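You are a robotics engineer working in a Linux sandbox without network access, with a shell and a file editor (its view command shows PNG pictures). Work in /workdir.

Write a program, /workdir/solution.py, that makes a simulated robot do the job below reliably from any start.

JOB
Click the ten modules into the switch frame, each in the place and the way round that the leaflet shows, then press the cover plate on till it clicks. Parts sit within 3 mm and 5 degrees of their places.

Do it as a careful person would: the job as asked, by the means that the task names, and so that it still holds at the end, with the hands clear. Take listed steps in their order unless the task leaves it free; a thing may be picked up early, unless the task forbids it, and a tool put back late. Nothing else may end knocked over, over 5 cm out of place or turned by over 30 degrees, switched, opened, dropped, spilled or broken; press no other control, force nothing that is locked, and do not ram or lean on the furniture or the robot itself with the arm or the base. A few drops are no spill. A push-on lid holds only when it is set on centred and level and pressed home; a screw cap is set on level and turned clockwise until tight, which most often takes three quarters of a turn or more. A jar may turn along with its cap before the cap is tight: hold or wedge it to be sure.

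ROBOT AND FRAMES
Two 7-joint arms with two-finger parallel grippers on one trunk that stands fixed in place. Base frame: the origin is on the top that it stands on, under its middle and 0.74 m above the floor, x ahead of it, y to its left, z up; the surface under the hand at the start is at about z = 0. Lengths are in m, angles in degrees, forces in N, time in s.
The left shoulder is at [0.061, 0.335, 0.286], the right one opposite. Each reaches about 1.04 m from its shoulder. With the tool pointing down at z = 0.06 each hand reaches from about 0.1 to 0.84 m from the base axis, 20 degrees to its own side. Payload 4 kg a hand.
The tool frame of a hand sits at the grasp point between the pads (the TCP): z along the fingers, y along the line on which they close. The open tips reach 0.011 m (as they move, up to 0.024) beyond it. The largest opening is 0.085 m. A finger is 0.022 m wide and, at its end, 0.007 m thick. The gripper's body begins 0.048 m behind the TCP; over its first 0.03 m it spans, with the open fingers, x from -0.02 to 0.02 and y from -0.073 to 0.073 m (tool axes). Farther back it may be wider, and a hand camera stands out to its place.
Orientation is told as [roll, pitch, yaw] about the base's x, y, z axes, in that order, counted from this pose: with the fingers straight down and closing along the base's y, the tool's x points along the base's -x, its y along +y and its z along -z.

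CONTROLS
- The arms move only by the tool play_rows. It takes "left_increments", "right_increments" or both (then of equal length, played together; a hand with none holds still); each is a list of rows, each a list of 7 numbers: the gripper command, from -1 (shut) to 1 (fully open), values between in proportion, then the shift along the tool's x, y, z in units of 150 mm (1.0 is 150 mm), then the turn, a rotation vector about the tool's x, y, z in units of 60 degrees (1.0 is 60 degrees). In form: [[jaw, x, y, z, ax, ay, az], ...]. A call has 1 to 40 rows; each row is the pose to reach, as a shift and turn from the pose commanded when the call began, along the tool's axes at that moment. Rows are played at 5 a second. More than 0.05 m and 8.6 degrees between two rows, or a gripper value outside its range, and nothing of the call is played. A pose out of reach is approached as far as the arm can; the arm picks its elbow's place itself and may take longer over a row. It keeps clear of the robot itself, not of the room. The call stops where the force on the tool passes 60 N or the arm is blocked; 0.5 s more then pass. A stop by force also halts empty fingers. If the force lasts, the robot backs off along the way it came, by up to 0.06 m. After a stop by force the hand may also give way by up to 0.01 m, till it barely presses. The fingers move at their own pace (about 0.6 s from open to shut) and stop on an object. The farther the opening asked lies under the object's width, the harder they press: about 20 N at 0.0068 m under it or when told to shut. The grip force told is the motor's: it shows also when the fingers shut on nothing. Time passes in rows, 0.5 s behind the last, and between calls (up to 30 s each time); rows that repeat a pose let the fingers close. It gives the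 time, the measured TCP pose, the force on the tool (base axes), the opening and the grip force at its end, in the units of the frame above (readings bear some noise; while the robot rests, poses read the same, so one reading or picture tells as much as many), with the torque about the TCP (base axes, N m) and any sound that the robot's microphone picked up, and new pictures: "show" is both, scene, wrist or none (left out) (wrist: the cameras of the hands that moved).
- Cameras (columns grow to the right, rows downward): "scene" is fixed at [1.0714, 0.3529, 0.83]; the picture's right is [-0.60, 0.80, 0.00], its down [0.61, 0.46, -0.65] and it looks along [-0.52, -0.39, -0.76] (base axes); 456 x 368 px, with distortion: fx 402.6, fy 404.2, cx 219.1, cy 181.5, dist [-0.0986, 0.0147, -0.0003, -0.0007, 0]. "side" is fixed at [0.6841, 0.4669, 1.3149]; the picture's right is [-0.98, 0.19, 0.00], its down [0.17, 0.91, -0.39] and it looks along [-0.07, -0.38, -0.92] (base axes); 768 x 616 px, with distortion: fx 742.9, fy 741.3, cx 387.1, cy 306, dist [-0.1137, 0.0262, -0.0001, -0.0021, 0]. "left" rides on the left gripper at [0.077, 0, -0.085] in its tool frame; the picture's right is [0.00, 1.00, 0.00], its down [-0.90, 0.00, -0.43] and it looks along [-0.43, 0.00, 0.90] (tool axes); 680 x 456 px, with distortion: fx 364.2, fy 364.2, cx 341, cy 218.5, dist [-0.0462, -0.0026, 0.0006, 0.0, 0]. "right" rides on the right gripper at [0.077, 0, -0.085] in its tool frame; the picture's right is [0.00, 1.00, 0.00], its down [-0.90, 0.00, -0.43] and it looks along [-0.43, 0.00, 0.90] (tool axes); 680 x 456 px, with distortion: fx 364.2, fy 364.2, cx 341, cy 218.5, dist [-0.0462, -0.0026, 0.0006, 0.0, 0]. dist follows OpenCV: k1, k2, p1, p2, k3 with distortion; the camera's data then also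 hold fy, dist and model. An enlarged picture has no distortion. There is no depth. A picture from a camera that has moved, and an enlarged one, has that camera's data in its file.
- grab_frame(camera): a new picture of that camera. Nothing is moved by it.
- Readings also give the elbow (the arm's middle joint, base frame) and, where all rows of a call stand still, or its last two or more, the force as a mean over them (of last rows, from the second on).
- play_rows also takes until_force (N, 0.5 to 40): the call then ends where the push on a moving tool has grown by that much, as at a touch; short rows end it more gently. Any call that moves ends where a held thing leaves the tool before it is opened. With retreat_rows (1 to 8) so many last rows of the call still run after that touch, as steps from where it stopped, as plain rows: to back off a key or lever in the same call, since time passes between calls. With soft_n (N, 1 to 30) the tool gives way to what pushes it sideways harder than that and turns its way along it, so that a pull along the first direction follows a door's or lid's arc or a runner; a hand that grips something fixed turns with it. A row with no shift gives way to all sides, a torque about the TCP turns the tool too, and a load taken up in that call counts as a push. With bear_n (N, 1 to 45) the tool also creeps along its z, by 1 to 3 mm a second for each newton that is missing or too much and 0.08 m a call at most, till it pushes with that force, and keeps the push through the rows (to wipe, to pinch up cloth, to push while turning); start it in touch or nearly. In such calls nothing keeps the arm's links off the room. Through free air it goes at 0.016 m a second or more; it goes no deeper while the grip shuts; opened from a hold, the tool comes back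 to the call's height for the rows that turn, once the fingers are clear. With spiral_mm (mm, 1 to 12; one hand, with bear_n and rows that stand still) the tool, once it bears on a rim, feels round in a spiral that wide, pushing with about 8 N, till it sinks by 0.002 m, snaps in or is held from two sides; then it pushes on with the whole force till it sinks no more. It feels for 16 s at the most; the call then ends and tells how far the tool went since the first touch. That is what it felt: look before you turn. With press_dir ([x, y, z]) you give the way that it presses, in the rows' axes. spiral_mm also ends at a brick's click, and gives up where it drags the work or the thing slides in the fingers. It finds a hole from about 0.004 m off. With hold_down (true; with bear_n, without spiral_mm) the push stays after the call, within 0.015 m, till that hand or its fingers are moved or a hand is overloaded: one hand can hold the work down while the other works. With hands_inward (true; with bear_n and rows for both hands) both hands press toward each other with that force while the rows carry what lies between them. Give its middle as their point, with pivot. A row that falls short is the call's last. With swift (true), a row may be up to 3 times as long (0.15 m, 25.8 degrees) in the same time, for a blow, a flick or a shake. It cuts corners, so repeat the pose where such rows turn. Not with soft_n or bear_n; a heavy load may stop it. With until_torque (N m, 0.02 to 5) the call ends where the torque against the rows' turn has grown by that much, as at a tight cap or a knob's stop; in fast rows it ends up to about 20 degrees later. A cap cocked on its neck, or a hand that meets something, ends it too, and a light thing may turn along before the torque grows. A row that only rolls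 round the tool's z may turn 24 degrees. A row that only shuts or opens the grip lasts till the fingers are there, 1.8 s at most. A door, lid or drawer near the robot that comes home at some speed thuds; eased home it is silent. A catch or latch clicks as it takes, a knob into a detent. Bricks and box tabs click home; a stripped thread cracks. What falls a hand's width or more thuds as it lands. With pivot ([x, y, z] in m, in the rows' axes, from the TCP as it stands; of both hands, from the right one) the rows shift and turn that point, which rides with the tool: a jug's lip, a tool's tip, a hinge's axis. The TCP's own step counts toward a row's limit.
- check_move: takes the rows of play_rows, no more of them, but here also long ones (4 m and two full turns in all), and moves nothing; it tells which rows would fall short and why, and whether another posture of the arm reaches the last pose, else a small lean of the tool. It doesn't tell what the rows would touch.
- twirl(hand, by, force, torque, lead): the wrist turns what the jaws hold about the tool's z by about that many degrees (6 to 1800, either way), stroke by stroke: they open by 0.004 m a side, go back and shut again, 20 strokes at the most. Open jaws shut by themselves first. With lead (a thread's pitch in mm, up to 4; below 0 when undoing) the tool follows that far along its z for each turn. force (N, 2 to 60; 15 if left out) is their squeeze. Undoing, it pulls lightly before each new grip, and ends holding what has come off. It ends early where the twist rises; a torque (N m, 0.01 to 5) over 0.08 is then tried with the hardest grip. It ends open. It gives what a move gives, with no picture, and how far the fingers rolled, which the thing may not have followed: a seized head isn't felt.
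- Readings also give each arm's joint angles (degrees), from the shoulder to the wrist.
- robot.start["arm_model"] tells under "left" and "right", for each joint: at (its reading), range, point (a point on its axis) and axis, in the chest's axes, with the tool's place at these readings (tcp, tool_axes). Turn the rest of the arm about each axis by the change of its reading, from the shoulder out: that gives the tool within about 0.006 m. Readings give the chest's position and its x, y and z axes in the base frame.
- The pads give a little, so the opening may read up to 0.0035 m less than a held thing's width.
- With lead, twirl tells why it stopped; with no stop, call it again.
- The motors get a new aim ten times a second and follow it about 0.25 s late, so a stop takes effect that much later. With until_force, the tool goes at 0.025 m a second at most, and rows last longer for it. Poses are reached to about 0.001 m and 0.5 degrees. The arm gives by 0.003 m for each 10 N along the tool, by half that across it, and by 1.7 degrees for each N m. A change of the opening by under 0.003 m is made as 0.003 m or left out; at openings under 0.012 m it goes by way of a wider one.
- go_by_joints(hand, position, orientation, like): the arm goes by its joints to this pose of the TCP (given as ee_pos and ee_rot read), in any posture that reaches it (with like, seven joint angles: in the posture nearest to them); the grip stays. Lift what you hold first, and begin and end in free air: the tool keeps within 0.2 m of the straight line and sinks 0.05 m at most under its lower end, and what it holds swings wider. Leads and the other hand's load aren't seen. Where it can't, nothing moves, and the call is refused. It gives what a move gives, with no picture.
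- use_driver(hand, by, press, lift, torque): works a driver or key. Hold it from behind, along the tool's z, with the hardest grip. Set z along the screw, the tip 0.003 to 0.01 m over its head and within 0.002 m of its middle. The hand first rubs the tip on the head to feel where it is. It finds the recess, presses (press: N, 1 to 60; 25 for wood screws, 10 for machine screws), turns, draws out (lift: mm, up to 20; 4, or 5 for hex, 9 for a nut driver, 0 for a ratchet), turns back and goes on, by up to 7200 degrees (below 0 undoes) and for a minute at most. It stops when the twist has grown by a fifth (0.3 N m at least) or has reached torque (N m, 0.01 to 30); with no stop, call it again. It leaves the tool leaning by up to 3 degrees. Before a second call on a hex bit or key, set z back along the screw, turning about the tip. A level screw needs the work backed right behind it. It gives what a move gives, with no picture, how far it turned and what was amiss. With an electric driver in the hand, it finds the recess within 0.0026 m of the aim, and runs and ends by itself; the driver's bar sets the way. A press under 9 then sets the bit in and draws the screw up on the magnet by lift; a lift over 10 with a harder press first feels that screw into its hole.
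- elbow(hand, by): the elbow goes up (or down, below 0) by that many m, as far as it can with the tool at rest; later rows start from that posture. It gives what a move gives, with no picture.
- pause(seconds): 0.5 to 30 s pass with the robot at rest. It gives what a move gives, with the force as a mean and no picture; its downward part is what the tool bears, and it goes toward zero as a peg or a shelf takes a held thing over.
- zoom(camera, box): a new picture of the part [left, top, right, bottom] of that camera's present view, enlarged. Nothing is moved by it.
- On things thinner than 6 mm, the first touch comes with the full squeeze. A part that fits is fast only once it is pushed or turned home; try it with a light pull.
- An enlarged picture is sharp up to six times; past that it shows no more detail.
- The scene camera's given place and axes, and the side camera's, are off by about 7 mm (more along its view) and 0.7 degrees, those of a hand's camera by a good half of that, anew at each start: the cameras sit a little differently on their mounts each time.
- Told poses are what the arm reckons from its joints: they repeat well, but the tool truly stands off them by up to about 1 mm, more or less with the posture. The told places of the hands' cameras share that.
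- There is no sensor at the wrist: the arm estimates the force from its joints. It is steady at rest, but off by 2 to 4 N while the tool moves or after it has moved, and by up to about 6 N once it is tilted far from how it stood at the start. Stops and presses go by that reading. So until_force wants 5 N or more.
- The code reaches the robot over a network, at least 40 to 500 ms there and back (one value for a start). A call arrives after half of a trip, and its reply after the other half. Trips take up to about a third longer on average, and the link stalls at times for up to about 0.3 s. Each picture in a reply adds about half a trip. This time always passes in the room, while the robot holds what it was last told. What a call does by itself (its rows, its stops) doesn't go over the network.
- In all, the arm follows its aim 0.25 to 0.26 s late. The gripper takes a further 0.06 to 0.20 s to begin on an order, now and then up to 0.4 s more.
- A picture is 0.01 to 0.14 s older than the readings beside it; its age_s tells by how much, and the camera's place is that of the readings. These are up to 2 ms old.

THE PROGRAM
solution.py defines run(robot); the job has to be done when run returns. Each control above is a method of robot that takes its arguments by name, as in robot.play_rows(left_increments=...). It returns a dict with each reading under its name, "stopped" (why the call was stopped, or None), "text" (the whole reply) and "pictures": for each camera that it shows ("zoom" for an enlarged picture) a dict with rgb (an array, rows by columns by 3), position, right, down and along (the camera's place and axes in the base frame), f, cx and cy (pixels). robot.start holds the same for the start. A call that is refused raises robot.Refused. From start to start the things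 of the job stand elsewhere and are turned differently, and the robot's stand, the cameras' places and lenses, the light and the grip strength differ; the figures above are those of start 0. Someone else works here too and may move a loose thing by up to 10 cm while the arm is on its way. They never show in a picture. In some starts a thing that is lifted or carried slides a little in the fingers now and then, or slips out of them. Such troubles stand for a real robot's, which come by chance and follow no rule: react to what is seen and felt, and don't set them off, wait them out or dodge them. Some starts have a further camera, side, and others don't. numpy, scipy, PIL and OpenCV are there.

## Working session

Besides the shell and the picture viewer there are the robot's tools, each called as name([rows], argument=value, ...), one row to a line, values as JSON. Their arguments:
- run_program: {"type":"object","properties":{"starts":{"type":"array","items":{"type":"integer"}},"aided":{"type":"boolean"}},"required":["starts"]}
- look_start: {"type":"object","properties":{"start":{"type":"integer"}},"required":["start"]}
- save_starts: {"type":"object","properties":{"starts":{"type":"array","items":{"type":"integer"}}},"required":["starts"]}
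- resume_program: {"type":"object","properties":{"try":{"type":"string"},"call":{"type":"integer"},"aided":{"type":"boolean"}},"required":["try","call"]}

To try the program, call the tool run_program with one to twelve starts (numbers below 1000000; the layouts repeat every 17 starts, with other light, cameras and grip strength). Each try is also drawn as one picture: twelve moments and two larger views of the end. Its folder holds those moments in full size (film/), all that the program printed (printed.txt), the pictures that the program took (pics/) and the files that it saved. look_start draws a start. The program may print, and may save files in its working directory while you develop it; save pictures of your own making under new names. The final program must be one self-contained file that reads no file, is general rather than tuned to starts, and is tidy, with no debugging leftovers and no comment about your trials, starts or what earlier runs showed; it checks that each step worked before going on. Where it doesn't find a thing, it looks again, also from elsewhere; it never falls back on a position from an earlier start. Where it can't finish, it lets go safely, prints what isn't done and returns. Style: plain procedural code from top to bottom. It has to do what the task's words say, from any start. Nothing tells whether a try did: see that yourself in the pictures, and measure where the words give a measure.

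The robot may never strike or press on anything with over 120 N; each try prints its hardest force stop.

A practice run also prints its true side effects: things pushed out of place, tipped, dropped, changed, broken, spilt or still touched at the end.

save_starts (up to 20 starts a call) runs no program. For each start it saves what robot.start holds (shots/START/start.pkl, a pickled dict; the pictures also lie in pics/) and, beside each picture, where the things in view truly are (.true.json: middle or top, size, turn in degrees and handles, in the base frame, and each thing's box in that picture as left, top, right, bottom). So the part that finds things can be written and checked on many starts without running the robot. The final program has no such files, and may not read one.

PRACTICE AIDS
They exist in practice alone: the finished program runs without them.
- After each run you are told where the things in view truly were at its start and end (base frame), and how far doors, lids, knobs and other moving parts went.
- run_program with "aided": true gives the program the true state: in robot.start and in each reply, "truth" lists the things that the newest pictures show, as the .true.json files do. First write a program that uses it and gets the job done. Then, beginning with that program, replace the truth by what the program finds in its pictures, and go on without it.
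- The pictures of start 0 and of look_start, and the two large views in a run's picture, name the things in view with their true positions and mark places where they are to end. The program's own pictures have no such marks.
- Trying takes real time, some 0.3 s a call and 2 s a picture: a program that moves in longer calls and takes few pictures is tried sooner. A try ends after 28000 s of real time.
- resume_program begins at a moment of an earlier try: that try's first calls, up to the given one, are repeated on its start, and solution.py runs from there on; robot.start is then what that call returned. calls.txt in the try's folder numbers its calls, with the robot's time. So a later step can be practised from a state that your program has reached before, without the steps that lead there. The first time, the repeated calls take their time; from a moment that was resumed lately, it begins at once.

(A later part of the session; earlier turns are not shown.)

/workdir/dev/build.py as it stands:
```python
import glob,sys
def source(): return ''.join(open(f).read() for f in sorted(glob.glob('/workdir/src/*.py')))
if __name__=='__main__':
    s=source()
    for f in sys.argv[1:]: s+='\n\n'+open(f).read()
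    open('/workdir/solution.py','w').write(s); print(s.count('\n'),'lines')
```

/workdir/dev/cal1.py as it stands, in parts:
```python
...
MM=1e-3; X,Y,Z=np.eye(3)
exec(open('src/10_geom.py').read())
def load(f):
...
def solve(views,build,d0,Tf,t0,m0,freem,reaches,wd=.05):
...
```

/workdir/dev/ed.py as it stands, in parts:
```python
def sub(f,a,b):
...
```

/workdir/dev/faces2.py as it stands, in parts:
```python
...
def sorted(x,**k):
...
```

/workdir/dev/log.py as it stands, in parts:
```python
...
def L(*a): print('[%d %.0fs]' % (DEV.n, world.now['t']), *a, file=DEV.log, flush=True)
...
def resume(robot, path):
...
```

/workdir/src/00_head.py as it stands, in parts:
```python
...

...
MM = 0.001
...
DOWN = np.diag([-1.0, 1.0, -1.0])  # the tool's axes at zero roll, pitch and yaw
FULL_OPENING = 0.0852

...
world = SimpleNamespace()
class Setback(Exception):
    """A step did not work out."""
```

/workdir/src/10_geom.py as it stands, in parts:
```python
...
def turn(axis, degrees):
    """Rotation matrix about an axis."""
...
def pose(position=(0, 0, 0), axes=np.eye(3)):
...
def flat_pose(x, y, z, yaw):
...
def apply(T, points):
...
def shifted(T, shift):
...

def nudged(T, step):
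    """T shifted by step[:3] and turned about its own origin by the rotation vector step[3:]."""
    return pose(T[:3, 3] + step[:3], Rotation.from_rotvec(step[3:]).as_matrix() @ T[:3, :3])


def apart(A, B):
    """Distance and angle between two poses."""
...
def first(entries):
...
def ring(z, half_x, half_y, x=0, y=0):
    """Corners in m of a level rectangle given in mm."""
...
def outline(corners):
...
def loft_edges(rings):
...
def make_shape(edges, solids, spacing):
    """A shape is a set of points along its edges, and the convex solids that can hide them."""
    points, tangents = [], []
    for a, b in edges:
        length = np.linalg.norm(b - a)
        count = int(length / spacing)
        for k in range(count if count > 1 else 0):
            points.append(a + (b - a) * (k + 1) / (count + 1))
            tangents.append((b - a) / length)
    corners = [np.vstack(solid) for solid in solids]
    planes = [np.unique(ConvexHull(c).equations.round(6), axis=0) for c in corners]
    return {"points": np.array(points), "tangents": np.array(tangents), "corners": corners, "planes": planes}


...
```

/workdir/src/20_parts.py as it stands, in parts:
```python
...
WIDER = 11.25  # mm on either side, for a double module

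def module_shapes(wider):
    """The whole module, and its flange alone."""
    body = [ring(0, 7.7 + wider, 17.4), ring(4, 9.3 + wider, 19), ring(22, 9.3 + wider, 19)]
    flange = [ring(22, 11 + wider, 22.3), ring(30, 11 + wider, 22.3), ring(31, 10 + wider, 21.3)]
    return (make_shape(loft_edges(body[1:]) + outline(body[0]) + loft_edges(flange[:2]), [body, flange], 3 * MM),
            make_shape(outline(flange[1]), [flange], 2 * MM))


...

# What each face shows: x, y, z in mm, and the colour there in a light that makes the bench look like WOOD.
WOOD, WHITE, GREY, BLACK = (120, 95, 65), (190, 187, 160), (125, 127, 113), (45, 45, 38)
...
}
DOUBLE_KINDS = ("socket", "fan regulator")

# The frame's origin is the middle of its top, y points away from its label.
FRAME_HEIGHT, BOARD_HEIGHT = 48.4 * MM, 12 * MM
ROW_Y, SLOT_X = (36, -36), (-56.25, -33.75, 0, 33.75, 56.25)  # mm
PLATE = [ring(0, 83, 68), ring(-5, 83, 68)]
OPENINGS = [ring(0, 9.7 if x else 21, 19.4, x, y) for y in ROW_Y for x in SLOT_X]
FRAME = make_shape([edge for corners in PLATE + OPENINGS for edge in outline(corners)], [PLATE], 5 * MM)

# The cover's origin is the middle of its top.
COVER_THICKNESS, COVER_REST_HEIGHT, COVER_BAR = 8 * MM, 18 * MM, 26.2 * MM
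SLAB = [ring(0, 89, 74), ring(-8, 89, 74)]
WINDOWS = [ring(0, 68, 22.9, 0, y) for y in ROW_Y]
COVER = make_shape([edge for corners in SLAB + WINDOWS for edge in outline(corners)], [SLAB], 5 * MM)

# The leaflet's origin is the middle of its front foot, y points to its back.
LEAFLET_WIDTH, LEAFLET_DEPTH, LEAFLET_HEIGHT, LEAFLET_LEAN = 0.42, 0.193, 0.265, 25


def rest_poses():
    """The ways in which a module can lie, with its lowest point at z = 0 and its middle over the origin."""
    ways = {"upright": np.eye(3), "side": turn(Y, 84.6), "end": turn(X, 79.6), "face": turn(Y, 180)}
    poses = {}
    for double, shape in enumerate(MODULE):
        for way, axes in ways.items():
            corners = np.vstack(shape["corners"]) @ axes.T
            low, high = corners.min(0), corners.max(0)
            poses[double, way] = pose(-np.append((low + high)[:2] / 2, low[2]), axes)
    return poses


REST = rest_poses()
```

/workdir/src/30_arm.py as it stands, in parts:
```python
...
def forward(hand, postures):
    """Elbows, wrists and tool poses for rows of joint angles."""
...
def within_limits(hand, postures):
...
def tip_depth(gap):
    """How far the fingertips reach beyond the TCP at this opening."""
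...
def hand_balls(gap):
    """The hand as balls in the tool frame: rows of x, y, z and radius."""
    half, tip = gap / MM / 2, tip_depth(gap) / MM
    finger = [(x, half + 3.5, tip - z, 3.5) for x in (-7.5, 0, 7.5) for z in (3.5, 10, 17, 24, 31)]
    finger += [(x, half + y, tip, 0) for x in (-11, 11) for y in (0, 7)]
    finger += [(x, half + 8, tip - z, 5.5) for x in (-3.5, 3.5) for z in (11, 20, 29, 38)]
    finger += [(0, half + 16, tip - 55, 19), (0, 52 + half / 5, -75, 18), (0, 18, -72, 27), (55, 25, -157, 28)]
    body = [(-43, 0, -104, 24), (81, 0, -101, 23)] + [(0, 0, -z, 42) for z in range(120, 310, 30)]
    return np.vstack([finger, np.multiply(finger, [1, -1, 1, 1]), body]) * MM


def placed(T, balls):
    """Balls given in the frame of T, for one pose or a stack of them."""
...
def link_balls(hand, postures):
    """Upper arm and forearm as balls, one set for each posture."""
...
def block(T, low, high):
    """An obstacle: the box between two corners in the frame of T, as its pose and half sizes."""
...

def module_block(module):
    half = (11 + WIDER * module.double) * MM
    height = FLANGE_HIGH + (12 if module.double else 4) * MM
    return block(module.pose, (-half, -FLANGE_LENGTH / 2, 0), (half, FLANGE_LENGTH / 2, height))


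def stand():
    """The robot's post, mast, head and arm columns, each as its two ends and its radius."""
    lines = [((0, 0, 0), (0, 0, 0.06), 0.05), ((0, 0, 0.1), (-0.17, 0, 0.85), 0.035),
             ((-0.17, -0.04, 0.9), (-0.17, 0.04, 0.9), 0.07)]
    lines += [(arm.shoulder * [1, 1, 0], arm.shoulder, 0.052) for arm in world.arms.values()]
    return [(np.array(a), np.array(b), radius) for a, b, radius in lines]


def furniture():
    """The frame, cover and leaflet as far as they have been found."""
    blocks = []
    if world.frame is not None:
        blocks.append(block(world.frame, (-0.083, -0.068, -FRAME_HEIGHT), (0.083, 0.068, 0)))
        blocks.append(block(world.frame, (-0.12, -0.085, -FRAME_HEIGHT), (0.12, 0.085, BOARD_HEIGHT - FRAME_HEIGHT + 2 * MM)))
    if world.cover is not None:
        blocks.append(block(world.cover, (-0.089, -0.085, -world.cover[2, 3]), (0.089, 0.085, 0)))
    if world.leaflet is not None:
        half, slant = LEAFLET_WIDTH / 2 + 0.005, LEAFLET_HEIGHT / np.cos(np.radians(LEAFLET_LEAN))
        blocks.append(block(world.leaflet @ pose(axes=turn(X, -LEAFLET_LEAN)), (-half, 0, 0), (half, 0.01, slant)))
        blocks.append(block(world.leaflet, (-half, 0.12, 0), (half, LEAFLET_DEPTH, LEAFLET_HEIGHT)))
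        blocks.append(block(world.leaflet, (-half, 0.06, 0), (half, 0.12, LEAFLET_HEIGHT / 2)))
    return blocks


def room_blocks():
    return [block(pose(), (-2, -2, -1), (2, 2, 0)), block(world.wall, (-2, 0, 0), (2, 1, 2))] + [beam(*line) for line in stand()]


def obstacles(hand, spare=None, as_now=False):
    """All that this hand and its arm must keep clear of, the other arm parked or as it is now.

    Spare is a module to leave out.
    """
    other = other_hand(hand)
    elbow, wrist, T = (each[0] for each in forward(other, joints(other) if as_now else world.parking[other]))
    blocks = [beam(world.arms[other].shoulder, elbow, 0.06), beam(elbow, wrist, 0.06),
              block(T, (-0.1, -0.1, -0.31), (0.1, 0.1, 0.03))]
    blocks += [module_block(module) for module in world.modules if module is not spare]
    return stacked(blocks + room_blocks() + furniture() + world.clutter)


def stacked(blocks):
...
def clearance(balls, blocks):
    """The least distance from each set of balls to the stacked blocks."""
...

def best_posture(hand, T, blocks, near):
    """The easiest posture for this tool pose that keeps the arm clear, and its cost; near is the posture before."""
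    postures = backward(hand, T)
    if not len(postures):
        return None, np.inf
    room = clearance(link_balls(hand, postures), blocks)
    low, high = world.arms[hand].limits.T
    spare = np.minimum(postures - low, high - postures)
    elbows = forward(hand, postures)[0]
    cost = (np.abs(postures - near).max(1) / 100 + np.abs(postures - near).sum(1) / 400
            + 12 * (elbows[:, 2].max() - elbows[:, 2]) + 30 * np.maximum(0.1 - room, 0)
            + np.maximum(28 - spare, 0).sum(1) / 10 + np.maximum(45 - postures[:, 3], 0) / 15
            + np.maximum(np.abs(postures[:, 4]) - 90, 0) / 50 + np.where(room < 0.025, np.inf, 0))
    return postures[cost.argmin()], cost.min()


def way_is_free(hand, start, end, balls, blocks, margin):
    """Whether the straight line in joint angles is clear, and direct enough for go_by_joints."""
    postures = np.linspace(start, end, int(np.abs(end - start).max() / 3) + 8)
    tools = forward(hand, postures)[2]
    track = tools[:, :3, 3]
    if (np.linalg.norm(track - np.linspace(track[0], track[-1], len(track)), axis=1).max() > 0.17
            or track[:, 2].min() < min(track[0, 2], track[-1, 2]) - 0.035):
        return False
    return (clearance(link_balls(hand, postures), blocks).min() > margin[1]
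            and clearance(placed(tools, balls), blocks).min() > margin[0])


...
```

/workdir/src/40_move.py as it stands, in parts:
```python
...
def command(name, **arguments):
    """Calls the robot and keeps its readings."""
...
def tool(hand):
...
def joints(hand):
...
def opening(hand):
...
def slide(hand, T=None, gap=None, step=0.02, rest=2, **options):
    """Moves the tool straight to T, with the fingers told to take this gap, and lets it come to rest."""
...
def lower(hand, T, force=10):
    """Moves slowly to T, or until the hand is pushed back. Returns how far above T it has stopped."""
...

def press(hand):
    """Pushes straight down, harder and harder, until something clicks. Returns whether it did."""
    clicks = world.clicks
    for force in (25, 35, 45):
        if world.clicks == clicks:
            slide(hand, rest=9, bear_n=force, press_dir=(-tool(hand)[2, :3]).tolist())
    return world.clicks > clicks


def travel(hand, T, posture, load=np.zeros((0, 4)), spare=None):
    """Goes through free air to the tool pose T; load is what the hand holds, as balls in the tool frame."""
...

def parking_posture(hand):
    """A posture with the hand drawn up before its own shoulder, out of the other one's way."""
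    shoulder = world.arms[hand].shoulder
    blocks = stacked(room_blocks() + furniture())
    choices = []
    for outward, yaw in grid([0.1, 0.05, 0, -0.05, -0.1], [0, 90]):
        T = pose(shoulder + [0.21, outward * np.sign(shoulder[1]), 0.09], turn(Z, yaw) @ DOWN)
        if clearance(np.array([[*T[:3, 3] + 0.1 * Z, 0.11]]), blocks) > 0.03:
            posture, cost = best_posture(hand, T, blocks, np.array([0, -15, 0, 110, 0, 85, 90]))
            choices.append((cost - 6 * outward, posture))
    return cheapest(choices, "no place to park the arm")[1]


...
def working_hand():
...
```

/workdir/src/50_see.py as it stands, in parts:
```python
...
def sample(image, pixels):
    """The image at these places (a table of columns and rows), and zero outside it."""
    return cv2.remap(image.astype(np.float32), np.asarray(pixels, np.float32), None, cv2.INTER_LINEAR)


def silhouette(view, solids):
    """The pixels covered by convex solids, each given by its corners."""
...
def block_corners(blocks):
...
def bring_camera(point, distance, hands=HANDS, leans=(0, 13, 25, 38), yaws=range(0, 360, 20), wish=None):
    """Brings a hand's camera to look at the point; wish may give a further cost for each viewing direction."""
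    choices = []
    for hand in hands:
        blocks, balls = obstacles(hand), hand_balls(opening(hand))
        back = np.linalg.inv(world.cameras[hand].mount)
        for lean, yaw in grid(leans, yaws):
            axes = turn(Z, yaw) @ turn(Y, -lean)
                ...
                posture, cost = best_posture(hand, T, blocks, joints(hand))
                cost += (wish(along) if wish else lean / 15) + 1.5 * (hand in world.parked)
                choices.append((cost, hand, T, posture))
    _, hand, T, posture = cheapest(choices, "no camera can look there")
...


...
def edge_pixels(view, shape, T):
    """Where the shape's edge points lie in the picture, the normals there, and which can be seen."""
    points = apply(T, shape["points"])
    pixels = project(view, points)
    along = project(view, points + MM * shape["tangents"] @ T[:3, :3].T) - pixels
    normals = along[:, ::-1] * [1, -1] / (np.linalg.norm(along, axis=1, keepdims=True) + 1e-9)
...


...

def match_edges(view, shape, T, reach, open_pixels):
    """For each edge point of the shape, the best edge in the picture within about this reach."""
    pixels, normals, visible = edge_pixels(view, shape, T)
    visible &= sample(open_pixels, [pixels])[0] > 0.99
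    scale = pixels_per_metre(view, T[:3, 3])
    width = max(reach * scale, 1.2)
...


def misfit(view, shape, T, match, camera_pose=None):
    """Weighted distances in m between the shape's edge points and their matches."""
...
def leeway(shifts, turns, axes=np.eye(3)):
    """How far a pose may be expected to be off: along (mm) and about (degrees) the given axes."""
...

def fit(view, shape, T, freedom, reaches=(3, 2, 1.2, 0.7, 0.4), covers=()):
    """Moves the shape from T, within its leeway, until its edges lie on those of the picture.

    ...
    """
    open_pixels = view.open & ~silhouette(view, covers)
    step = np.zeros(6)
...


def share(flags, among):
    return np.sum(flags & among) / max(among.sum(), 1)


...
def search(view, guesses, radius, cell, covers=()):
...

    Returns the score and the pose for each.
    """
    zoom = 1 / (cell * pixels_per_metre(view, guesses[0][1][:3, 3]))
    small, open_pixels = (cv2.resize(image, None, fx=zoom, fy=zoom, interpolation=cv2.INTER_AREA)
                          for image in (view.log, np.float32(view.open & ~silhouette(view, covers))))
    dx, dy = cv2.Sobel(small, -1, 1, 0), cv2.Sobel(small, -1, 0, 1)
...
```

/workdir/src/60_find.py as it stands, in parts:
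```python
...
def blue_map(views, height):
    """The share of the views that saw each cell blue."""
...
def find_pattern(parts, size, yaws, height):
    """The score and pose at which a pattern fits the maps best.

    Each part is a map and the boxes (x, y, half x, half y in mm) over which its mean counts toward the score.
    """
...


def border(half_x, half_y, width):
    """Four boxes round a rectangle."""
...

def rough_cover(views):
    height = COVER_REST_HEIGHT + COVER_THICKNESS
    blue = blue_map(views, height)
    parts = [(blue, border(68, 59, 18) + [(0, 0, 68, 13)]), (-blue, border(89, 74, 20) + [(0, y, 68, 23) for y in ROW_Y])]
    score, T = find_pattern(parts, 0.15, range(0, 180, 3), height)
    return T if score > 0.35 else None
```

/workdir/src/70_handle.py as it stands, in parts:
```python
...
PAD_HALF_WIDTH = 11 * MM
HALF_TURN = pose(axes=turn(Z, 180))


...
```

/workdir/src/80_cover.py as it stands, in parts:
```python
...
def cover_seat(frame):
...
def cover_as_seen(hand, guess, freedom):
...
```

```bash
cd /workdir && tail -3 runs/011_start54321/log.txt | cut -c1-150; tail -1 runs/011_start54321/calls.txt; ls runs/011_start54321/*laid*; cat > dev/x2.py <<'E'
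def run(robot):
    resume(robot, '011_start54321/w*laid'); h = working_hand()
    slide(h, shifted(tool(h), .03 * Z), gap=0)
    T = pose(apply(world.frame, COVER_THICKNESS * Z) + tip_depth(0) * Z, turn(Z, 180) @ DOWN)
    best = min((best_posture(h, shifted(t, .06 * Z), obstacles(h), joints(h))[::-1] + (t,) for t in (T, T @ HALF_TURN)), key=first)
    T = best[2]; travel(h, shifted(T, .06 * Z), best[1])
    c = cover_as_seen(h, cover_seat(world.frame), leeway((2, 2, 3), (1, 1, 1)))
    L('left', lower(h, shifted(T, -.002 * Z)))
    for f in (8, 12, 16, 20, 25, 30, 35, 40, 45):
        r = slide(h, rest=9, bear_n=f); L('   at', (tool(h) - T)[2, 3] * 1e3, r.get('heard'))
        if r.get('heard'): break
    slide(h, shifted(T, .06 * Z)); slide(h, shifted(T, .06 * Z))
    c = cover_as_seen(h, cover_seat(world.frame), leeway((2, 2, 3), (1, 1, 1)))
E
python3 dev/build.py dev/log.py dev/x2.py
```

```text
[620 1237s] play_rows None ['stops so far: 1, the hardest at 60 N']
[620 1237s]  slide {'step': 0.008} [ 0.   0.2 -0.5] z 151.9 F [-3.5, 0.3, 0.1] gap 0.0304
[621 1237s] cover seen (619.0 21.8 56.6 | 0.2 0.4) guess (619.8 22.1 59.4 | -0.0 0.0) sup 0.89 194
621 1237.0 s zoom
runs/011_start54321/w621_laid.pk
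1747 lines
```

resume_program(try="011_start54321", call=621)

```text
start 54321: the program ran to its end; ended at 1260 s after 11 calls; force stops 1, the hardest at 60 N; side effects: none; picture: runs/012_start54321/film.png
truly, at the start (base frame, m): light switch middle [0.334, -0.274, 0.011], turned -79.0 degrees; light switch middle [0.308, -0.166, 0.011], turned -104.0 degrees; fan regulator middle [0.491, -0.095, 0.022], turned 4.0 degrees; light switch middle [0.399, -0.124, 0.011], turned -18.0 degrees; light switch middle [0.5, 0.194, 0.011], turned 143.0 degrees; power switch middle [0.225, 0.127, 0.011], turned 11.0 degrees; indicator module middle [0.486, -0.166, 0.011], turned 52.0 degrees; socket module middle [0.708, -0.117, 0.016], turned 64.0 degrees; blank module middle [0.572, 0.136, 0.01], turned -118.0 degrees; charger module middle [0.29, 0.083, 0.01], turned -37.0 degrees; cover plate middle [0.863, -0.092, 0.022], turned -171.0 degrees; leaflet middle [0.62, -0.346, 0.133], turned -180.0 degrees; insulating tape roll middle [0.16, -0.378, 0.009], turned -180.0 degrees
truly, at the end (base frame, m): light switch middle [0.586, -0.014, 0.044], turned -180.0 degrees; light switch middle [0.676, -0.014, 0.044], turned -180.0 degrees; fan regulator middle [0.62, -0.014, 0.048], turned -180.0 degrees; light switch middle [0.564, -0.014, 0.044], turned -180.0 degrees; light switch middle [0.654, -0.014, 0.044], turned 180.0 degrees; power switch middle [0.676, 0.058, 0.044], turned 180.0 degrees; indicator module middle [0.654, 0.058, 0.043], turned -180.0 degrees; socket module middle [0.62, 0.058, 0.042], turned -180.0 degrees; blank module middle [0.586, 0.058, 0.042], turned 0.0 degrees; charger module middle [0.564, 0.058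, 0.042], turned -180.0 degrees; cover plate middle [0.62, 0.022, 0.052], turned -180.0 degrees; batten rest middle [0.863, -0.092, 0.009], turned -174.0 degrees; leaflet middle [0.62, -0.346, 0.133], turned -180.0 degrees
```

```bash
cd /workdir && grep -v "stops so far: 1, the hardest at 60 N'\]$" runs/012_start54321/log.txt | cut -c1-150; grep heard runs/012_start54321/log.txt
```

```text
[1 1239s]  slide {'gap': 0} [ 0.5 -0.1 -0.1] z 181.6 F [-2.7, 1.7, -1.4] gap 0.0
[2 1241s] travel right (619.8 22.1 140.2 | -0.0 0.0) q [ 23.  59. -29.  45.  25.  81. -43.] dq 2.0
[3 1241s] cover seen (619.6 21.9 56.8 | -180.0 0.3) guess (619.8 22.1 56.4 | 180.0 0.0) sup 0.93 206
[4 1246s]  slide {'step': 0.005, 'until_force': 10} [0.7 0.2 3.1] z 81.3 F [-1.5, 0.2, 5.9] gap 0.0
[4 1246s] left 0.00306126917123363
[5 1248s]  slide {'rest': 9, 'bear_n': 8} False z 81.2 F [-1.9, -0.1, 7.4] gap 0.0
[5 1248s]    at 0.9612691712336252 None
[6 1251s]  slide {'rest': 9, 'bear_n': 12} False z 81.1 F [-3.5, -1.2, 11.5] gap 0.0
[6 1251s]    at 0.8612691712336362 None
[7 1254s]  slide {'rest': 9, 'bear_n': 16} False z 81.0 F [-5.6, -2.6, 16.9] gap 0.0
[7 1254s]    at 0.7612691712336334 None
[8 1256s]  slide {'rest': 9, 'bear_n': 20} False z 80.2 F [-6.0, -3.4, 19.5] gap 0.0
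[8 1256s]    at -0.03873082876637568 snap
[9 1258s]  slide {} [ -0.2  -0.5 -13.5] z 126.7 F [0.2, 0.8, 0.3] gap 0.0
[10 1260s]  slide {} [ 0.2 -0.4 -0. ] z 140.2 F [-0.5, 0.1, -0.1] gap 0.0
[11 1260s] cover seen (619.6 22.2 56.0 | -180.0 0.4) guess (619.8 22.1 56.4 | 180.0 0.0) sup 1.00 205
[8 1256s] play_rows None ['heard: snap', 'stops so far: 1, the hardest at 60 N']
```

View /workdir/runs/012_start54321/film.png

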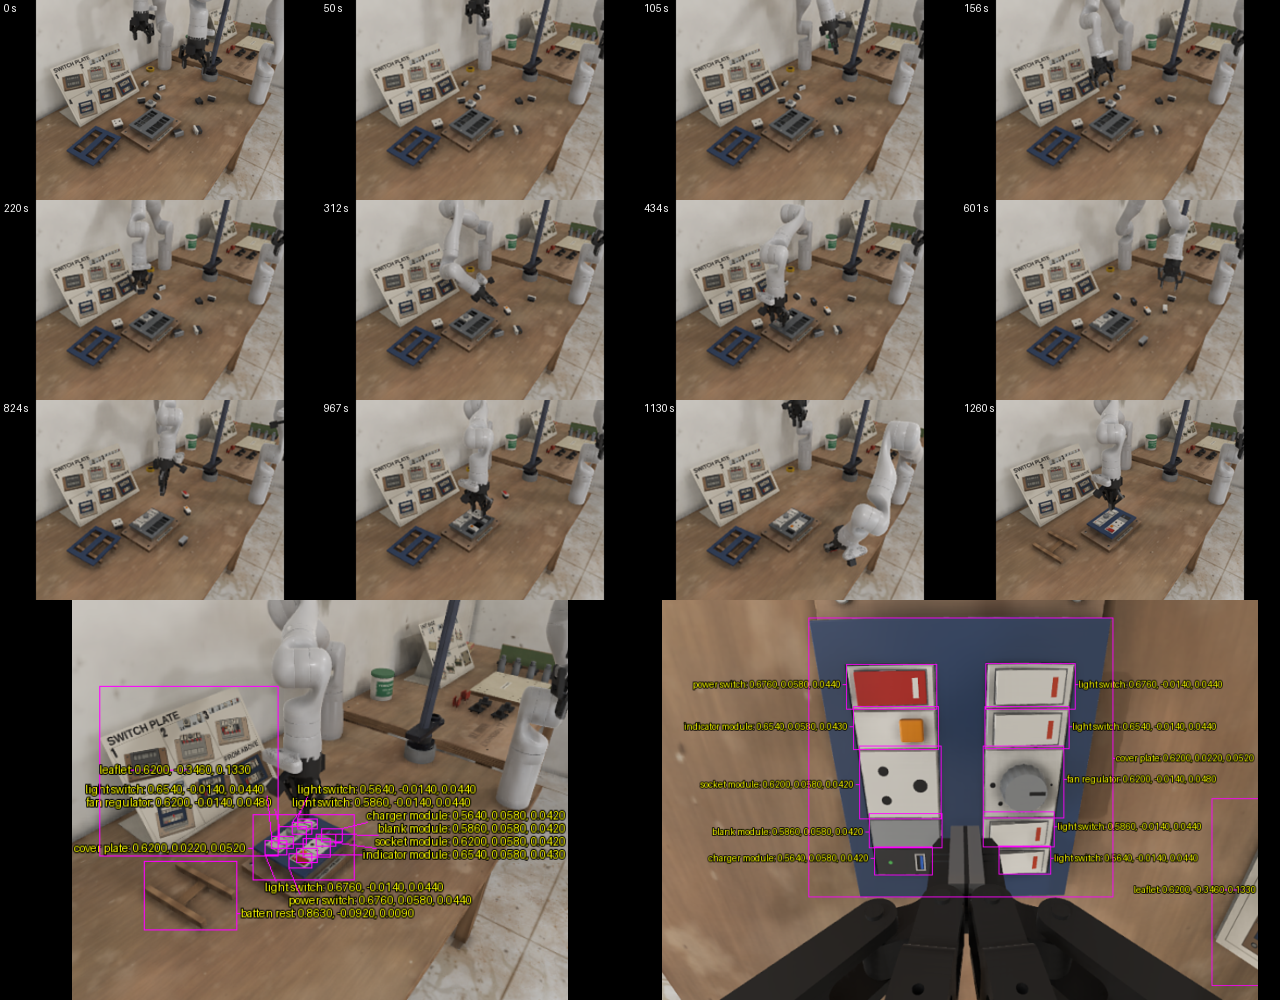

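```bash
cd /workdir && cp -r src src_v1 && python3 - <<'E'
import sys; sys.path.insert(0,'dev')
from ed import sub
def cut(f,a,b,new):
    s=open(f).read(); i=s.index(a); j=s.index(b,i) if b else len(s); open(f,'w').write(s[:i]+new+s[j:])
# ---- geometry
cut('src/10_geom.py','    corners = [np.vstack(solid) for solid in solids]',None,'''    solids = [np.vstack(solid) for solid in solids]
    corners = np.vstack(solids)
    return SimpleNamespace(points=np.array(points), tangents=np.array(tangents), solids=solids, corners=corners,
                           planes=[np.unique(ConvexHull(solid).equations.round(6), axis=0) for solid in solids],
                           middle=(corners.min(0) + corners.max(0)) / 2, radius=np.linalg.norm(np.ptp(corners, axis=0)) / 2)


def hidden(points, eye, shape, T):
    """Which points the shape, standing at T, hides from the eye."""
    back = np.linalg.inv(T)
    eye = apply(back, eye)
    rays = apply(back, points) - eye
    result = np.zeros(len(points), bool)
    for planes in shape.planes:
        rate = rays @ planes[:, :3].T
        cross = -(planes[:, :3] @ eye + planes[:, 3] + 0.1 * MM) / np.where(np.abs(rate) < 1e-9, 1e-9, rate)
        enter = np.where(rate <= -1e-9, cross, 0).max(1)
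        leave = np.where(rate > -1e-9, cross, 1).min(1)
        result |= enter < np.minimum(leave, 1)
    return result
''')
sub('src/10_geom.py','def nudged(','''HALF_TURN = flat_pose(0, 0, 0, 180)


def nudged(''') if 0 else None
sub('src/70_handle.py','HALF_TURN = pose(axes=turn(Z, 180))\n','')
sub('src/00_head.py','FULL_OPENING','HALF_TURN = np.diag([-1.0, -1.0, 1.0, 1.0])\nFULL_OPENING')
cut('src/20_parts.py','def module_shapes','# What each face','''def module_shape(wider):
    body = [ring(0, 7.7 + wider, 17.4), ring(4, 9.3 + wider, 19), ring(22, 9.3 + wider, 19)]
    flange = [ring(22, 11 + wider, 22.3), ring(30, 11 + wider, 22.3), ring(31, 10 + wider, 21.3)]
    return make_shape(loft_edges(body[1:]) + outline(body[0]) + loft_edges(flange[:2]), [body, flange], 3 * MM)


MODULE = module_shape(0), module_shape(WIDER)  # a single one and a double one

''')
cut('src/20_parts.py','DOUBLE_KINDS',"# The leaflet's origin",'''DOUBLE_KINDS = ("socket", "fan regulator")

# What stands out of a face: half x, half y and the height of its top in mm.
KNOBS = {"light switch": (8.5, 18, 35), "power switch": (8.5, 18, 35), "indicator": (6, 15, 34), "fan regulator": (13, 13, 43)}

# The frame's origin is the middle of its top, y points away from its label.
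FRAME_HEIGHT, BOARD_HEIGHT = 48.4 * MM, 12 * MM
ROW_Y, SLOT_X = (36, -36), (-56.25, -33.75, 0, 33.75, 56.25)  # mm
SLOTS = list(product(range(2), range(5)))  # row and column


def frame_shape(filled=()):
    """The frame, with the flanges of modules in these slots."""
    rings = [ring(0, 83, 68), ring(-5, 83, 68)]
    solids = [rings[:]]
    for row, column in SLOTS:
        x, y = SLOT_X[column], ROW_Y[row]
        wider = 0 if x else WIDER
        if (row, column) in filled:
            rings.append(ring(8.5, 10.7 + wider, 22, x, y))
            solids.append([ring(0, 10.7 + wider, 22, x, y), rings[-1]])
        else:
            rings.append(ring(0, 9.7 + wider, 19.4, x, y))
    return make_shape([edge for corners in rings for edge in outline(corners)], solids, 5 * MM)


FRAME = frame_shape()

# The cover's origin is the middle of its top. It lies on battens at first.
COVER_THICKNESS, COVER_BAR, BATTEN_HEIGHT = 8 * MM, 26.2 * MM, 18 * MM
COVER_RINGS = [ring(0, 89, 74), ring(-8, 89, 74)] + [ring(0, 68, 22.9, 0, y) for y in ROW_Y]
COVER_BARS = [(89, 13.1, 0, 0), (89, 7.55, 0, 66.45), (89, 7.55, 0, -66.45), (10.5, 74, 78.5, 0), (10.5, 74, -78.5, 0)]
COVER = make_shape([edge for corners in COVER_RINGS for edge in outline(corners)],
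                   [[ring(0, *bar), ring(-8, *bar)] for bar in COVER_BARS], 5 * MM)

''')
cut('src/20_parts.py','def rest_poses',None,'''# The ways in which a part can lie on the bench.
WAYS = {"upright": np.eye(3), "side": turn(Y, -84.6), "end": turn(X, 79.6), "face": turn(Y, 180)}


def rest_pose(shape, way):
    """The pose in which the shape lies this way on the bench, with its middle over the origin."""
    corners = shape.corners @ WAYS[way].T
    low, high = corners.min(0), corners.max(0)
    return pose(-np.append((low + high)[:2] / 2, low[2]), WAYS[way])


def make_part(shape, T):
    """The record of a module or the cover."""
    up = T[2, :3]
    way = ("side", "end", "upright" if up[2] > 0 else "face")[np.abs(up).argmax()]
    return SimpleNamespace(shape=shape, pose=T, way=way, double=shape is MODULE[1], kind="cover" if shape is COVER else None,
                           slot=None, clicked=False, failures=0)


def middle_of(part):
    return apply(part.pose, part.shape.middle)


def lies_flat(part):
    """Whether the part rests on the bench itself."""
    rest = rest_pose(part.shape, part.way)
    return abs(part.pose[2, 3] - rest[2, 3]) < 4 * MM and np.abs(np.abs(part.pose[2, :3]) - np.abs(rest[2, :3])).max() < 0.06


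def parts():
    return world.modules + [world.cover] * (world.cover is not None)
''')
# ---- arm
sub('src/30_arm.py','''    finger += [(x, half + y, tip, 0) for x in (-11, 11) for y in (0, 7)]
''','''    finger += [(x, half + y, tip, 0) for x in (-11, 11) for y in (0, 7)] + [(x, half + 13, tip - 6, 0) for x in (-8, 8)]
''')
cut('src/30_arm.py','def module_block','def stand','''def part_blocks(part):
    """The part as obstacles: its body, and what stands out of its face."""
    blocks = [block(part.pose, part.shape.corners.min(0), part.shape.corners.max(0))]
    knob = KNOBS.get(part.kind or ("fan regulator" if part.double else "light switch"))
    if knob:
        blocks.append(block(part.pose, np.multiply(knob, (-MM, -MM, 0)), np.multiply(knob, MM)))
    return blocks


def all_part_blocks(spare=None):
    return [each for part in parts() if part is not spare for each in part_blocks(part)]


''')
cut('src/30_arm.py','def furniture','def room_blocks','''def frame_block():
    return block(world.frame, (-0.083, -0.068, -FRAME_HEIGHT), (0.083, 0.068, 0))


def leaflet_blocks():
    half, slant = LEAFLET_WIDTH / 2 + 0.005, LEAFLET_HEIGHT / np.cos(np.radians(LEAFLET_LEAN))
    return [block(world.leaflet @ pose(axes=turn(X, -LEAFLET_LEAN)), (-half, 0, 0), (half, 0.01, slant)),
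            block(world.leaflet, (-half, 0.12, 0), (half, LEAFLET_DEPTH, LEAFLET_HEIGHT)),
            block(world.leaflet, (-half, 0.06, 0), (half, 0.12, LEAFLET_HEIGHT / 2))]


def furniture():
    """The leaflet, the frame with its board, and the cover's battens, as far as they have been found."""
    blocks = leaflet_blocks()
    if world.frame is not None:
        board = block(world.frame, (-0.12, -0.085, -FRAME_HEIGHT), (0.12, 0.085, BOARD_HEIGHT - FRAME_HEIGHT + 2 * MM))
        blocks += [frame_block(), board]
    return blocks + world.battens


''')
sub('src/30_arm.py','''    Spare is a module to leave out.''','''    Spare is a part to leave out.''')
sub('src/30_arm.py','''    blocks += [module_block(module) for module in world.modules if module is not spare]
    return stacked(blocks + room_blocks() + furniture() + world.clutter)''','''    return stacked(blocks + room_blocks() + furniture() + all_part_blocks(spare) + world.clutter)''')
sub('src/30_arm.py','''def best_posture(''','''def screened(points, eye, blocks):
    """Which points the stacked blocks hide from the eye."""
    backs, halves = blocks
    origins = backs[:, :3, :3] @ eye + backs[:, :3, 3]
    rays = np.einsum("bij,nj->nbi", backs[:, :3, :3], points - eye) + 1e-12
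    near, far = (-np.sign(rays) * halves - origins) / rays, (np.sign(rays) * halves - origins) / rays
    return np.any(near.max(-1) < np.minimum(far.min(-1), 0.995), 1)


def best_posture(''')
cut('src/30_arm.py','def way_is_free',None,'''def direct_legs(hand, start, end):
    """The straight line in joint angles, cut into legs on which the tool goes straight enough for go_by_joints."""
    track = forward(hand, np.linspace(start, end, 15))[2][:, :3, 3]
    if (np.linalg.norm(track - np.linspace(track[0], track[-1], 15), axis=1).max() < 0.15
            and track[:, 2].min() > min(track[0, 2], track[-1, 2]) - 0.03):
        return [end]
    return direct_legs(hand, start, (start + end) / 2) + direct_legs(hand, (start + end) / 2, end)


def room_on(hand, postures, balls, blocks):
    """The places of the tool in these postures, and the clearances of the hand and of the arm."""
    tools = forward(hand, postures)[2]
    return tools[:, :3, 3], np.c_[clearance(placed(tools, balls), blocks), clearance(link_balls(hand, postures), blocks)]


def way_is_free(hand, way, balls, blocks, ends):
    """Whether straight lines through these postures keep clear. The clearance may shrink toward that at the two ends."""
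    for start, end in zip(way, way[1:]):
        count = int(np.max(np.abs(end - start) / (1.5, 1.5, 1.5, 1.5, 3, 3, 5))) + 6
        places, room = room_on(hand, np.linspace(start, end, count), balls, blocks)
        needed = ends[1] - 0.004 + 0.2 * np.linalg.norm(places[:, None] - ends[0], axis=2)[..., None]
        if np.any(room < np.minimum(needed.min(1), (0.028, 0.04))):
            return False
    return True


def plan_way(hand, goal, balls, blocks, detour):
    """Postures that lead from the present one to the goal: straight, over a rise or, with detour, round about."""
    start = joints(hand)
    ends = room_on(hand, np.array([start, goal]), balls, blocks)
    ways = [[start, goal]]
    for rise in np.outer([3, 6, 10, 15, 22, 30], np.eye(7)[1]):
        ways += [[start, *(start + np.outer(stops, goal - start) - rise), goal] for stops in ([0.5], [0.8], [0.2], [0, 1])]
    for way in [] if detour else ways:
        if within_limits(hand, np.array(way))[1:-1].all() and way_is_free(hand, way, balls, blocks, ends):
            return way
    trees = [[start]], [[goal]]
    for spread in np.repeat([8, 15, 25, 40], 3):
        vias = start + world.random.uniform(0, 1, (60, 1)) * (goal - start) + world.random.normal(0, spread, (60, 7))
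        vias = vias[within_limits(hand, vias)]
        tools = forward(hand, vias)[2]
        vias = vias[(clearance(placed(tools, balls), blocks) > 0.05) & (tools[:, 2, 2] < -0.4)]
        for via in sorted(vias, key=lambda q: np.abs(q - start).max() + np.abs(q - goal).max()):
            links = [next((way for way in tree[:1] + sorted(tree[1:], key=lambda way: np.abs(way[-1] - via).sum())[:2]
                           if way_is_free(hand, [way[-1], via], balls, blocks, ends)), None) for tree in trees]
            if all(links):
                return links[0] + [via] + links[1][::-1]
            for tree, way in zip(trees, links):
                if way:
                    tree.append(way + [via])
    raise Setback("no free way for the arm")
''')
# ---- moving
cut('src/40_move.py','def press(','def parking_posture','''def rise(hand, height):
    """Lifts the tool straight up. After a hard push one move falls short."""
    T = shifted(tool(hand), height * Z)
    slide(hand, T, step=0.012, rest=1)
    if apart(tool(hand), T)[0] > 0.005:
        slide(hand, T, step=0.012, rest=1)


def travel(hand, T, posture, load=np.zeros((0, 4)), spare=None):
    """Goes through free air to the tool pose T; load is what the hand holds, as balls in the tool frame."""
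    balls = np.vstack([hand_balls(opening(hand)), load])
    for attempt in range(4):
        way = plan_way(hand, posture, balls, obstacles(hand, spare, as_now=True), detour=attempt > 0)
        legs = [leg for start, end in zip(way, way[1:]) for leg in direct_legs(hand, start, end)]
        try:
            for like, goal in zip(legs, list(forward(hand, legs)[2][:-1]) + [T]):
                angles = Rotation.from_matrix(goal[:3, :3] @ DOWN).as_euler("xyz", degrees=True)
                reply = command("go_by_joints", hand=hand, position=goal[:3, 3].tolist(),
                                orientation=angles.tolist(), like=like.tolist())
                if reply["stopped"]:
                    break
        except Setback:
            continue
        if apart(tool(hand), T)[0] > 0.01:
            raise Setback("the arm was stopped on its way")
        return
    raise Setback("the arm found no way")


''')
# ---- seeing
sub('src/50_see.py','''                cost += (wish(along) if wish else lean / 15) + 1.5 * (hand in world.parked)
''','''                cost += (wish(along) if wish else lean / 15) + 1.5 * (hand in world.parked) + world.random.uniform(0, 0.5)
''')
s=open('src/50_see.py').read().replace('shape["points"]','shape.points').replace('shape["tangents"]','shape.tangents'); open('src/50_see.py','w').write(s)
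sub('src/50_see.py','''def match_edges(view, shape, T, reach, open_pixels):
    """For each edge point of the shape, the best edge in the picture within about this reach."""
    pixels, normals, visible = edge_pixels(view, shape, T)
    visible &= sample(open_pixels, [pixels])[0] > 0.99
''','''def match_edges(view, shape, T, reach, screens=None):
    """For each edge point of the shape, the best edge in the picture within about this reach.

    Screens are stacked blocks that may stand in front of the shape.
    """
    pixels, normals, visible = edge_pixels(view, shape, T)
    visible &= sample(view.open, [pixels])[0] > 0.99
    if screens:
        visible &= ~screened(apply(T, shape.points), eye(view)[:3, 3], screens)
''')
cut('src/50_see.py','def fit(','def share','''def fit(views, shape, T, freedom, reaches=(3, 2, 1.2, 0.7, 0.4), screens=None):
    """Moves the shape from T, within its leeway, until its edges lie on those of the pictures.

    Returns the pose and the matches in the last picture.
    """
    step = np.zeros(6)
    for reach in np.multiply(reaches, MM):
        poses = [nudged(T, freedom @ (step + 0.01 * d)) for d in np.eye(7, 6, -1)]
        matches = [(view, match_edges(view, shape, poses[0], reach, screens)) for view in views]
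        now, *moved = (np.hstack([misfit(view, shape, each, match) for view, match in matches]) / (1.5 * reach) for each in poses)
        slopes = (np.array(moved) - now) / 0.01
        step -= np.linalg.solve(slopes @ slopes.T + np.eye(6), slopes @ now + step)
    T = nudged(T, freedom @ step)
    return T, match_edges(views[-1], shape, T, 0.5 * MM, screens)


''')
sub('src/50_see.py','''    Returns the score and the pose for each.
''','''    Edges in front of the covers, which are blocks, do not count. Returns the score and the pose for each guess.
''')
sub('src/50_see.py','np.float32(view.open & ~silhouette(view, covers))))','np.float32(view.open & ~silhouette(view, block_corners(covers)))))')
sub('src/50_see.py','''    return cv2.remap(image.astype(np.float32), np.asarray(pixels, np.float32), None, cv2.INTER_LINEAR)''','''    return cv2.remap(np.asarray(image, np.float32), np.asarray(pixels, np.float32), None, cv2.INTER_LINEAR)''')
sub('src/60_find.py','silhouette(view, covers)','silhouette(view, block_corners(covers))')
sub('src/60_find.py','''def rough_cover(views):
    height = COVER_REST_HEIGHT + COVER_THICKNESS
    blue = blue_map(views, height)
    parts = [(blue, border(68, 59, 18) + [(0, 0, 68, 13)]), (-blue, border(89, 74, 20) + [(0, y, 68, 23) for y in ROW_Y])]
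    score, T = find_pattern(parts, 0.15, range(0, 180, 3), height)
    return T if score > 0.35 else None''','''def rough_cover(views):
    choices = []
    for height in np.add((BATTEN_HEIGHT, FRAME_HEIGHT + 0.012), COVER_THICKNESS):
        blue = blue_map(views, height)
        layers = [(blue, border(68, 59, 18) + [(0, 0, 68, 13)]),
                  (-blue, border(89, 74, 20) + [(0, y, 68, 23) for y in ROW_Y])]
        choices.append(find_pattern(layers, 0.15, range(0, 180, 3), height))
    score, T = max(choices, key=first)
    return T if score > 0.35 else None''')
s=open('src/60_find.py').read().replace('parts','layers').replace('Each part is a map','Each layer is a map'); open('src/60_find.py','w').write(s)
E
grep -n "" src/62_survey.py | sed -n '1,12p' >/dev/null; grep -h "held: slip" runs/011_*/log.txt | awk '{for(i=1;i<=NF;i++) if($i=="like") print $(i+1)+$(i+3), $NF}' | sort -n | head -12 | tr '\n' ';'; grep -h "held: slip" runs/011_*/log.txt | grep -v " 1$" | cut -c1-140
```

```text
1.7 1;1.7 76;1.72 1;1.75 1;1.79 1;1.82 1;1.82 1;1.84 1;1.85 1;1.85 1;1.86 1;1.86 1;[166 360s] held: slip [ 0.96 -0.33 -0.07] [-0.3  0.2  0.3] True like 0.91 sup 0.96 gap 0.0445 76
[315 666s] held: slip [-0.21 -0.36  1.27] [-0.1 -2.4  0.1] True like 1.00 sup 0.92 gap 0.0445 76
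[466 1009s] held: slip [-1.3   0.81  3.22] [-0.  -2.8  0.3] True like 1.00 sup 1.00 gap 0.0445 76
[160 357s] held: slip [ 1.97 -0.22  0.7 ] [-0.1  2.9  0.1] True like 1.00 sup 1.00 gap 0.0444 76
[367 785s] held: slip [-1.11 -0.48  8.25] [-0.1 14.  -0.1] True like 0.83 sup 0.87 gap 0.0444 76
[548 1112s] held: slip [-1.36  0.73  2.75] [0.1 3.4 0.1] True like 0.95 sup 0.97 gap 0.0444 76
[537 1072s] held: slip [ 2.3  -0.56  0.16] [ -0.2 -28.2   0.2] True like 0.96 sup 1.00 gap 0.0444 76
```

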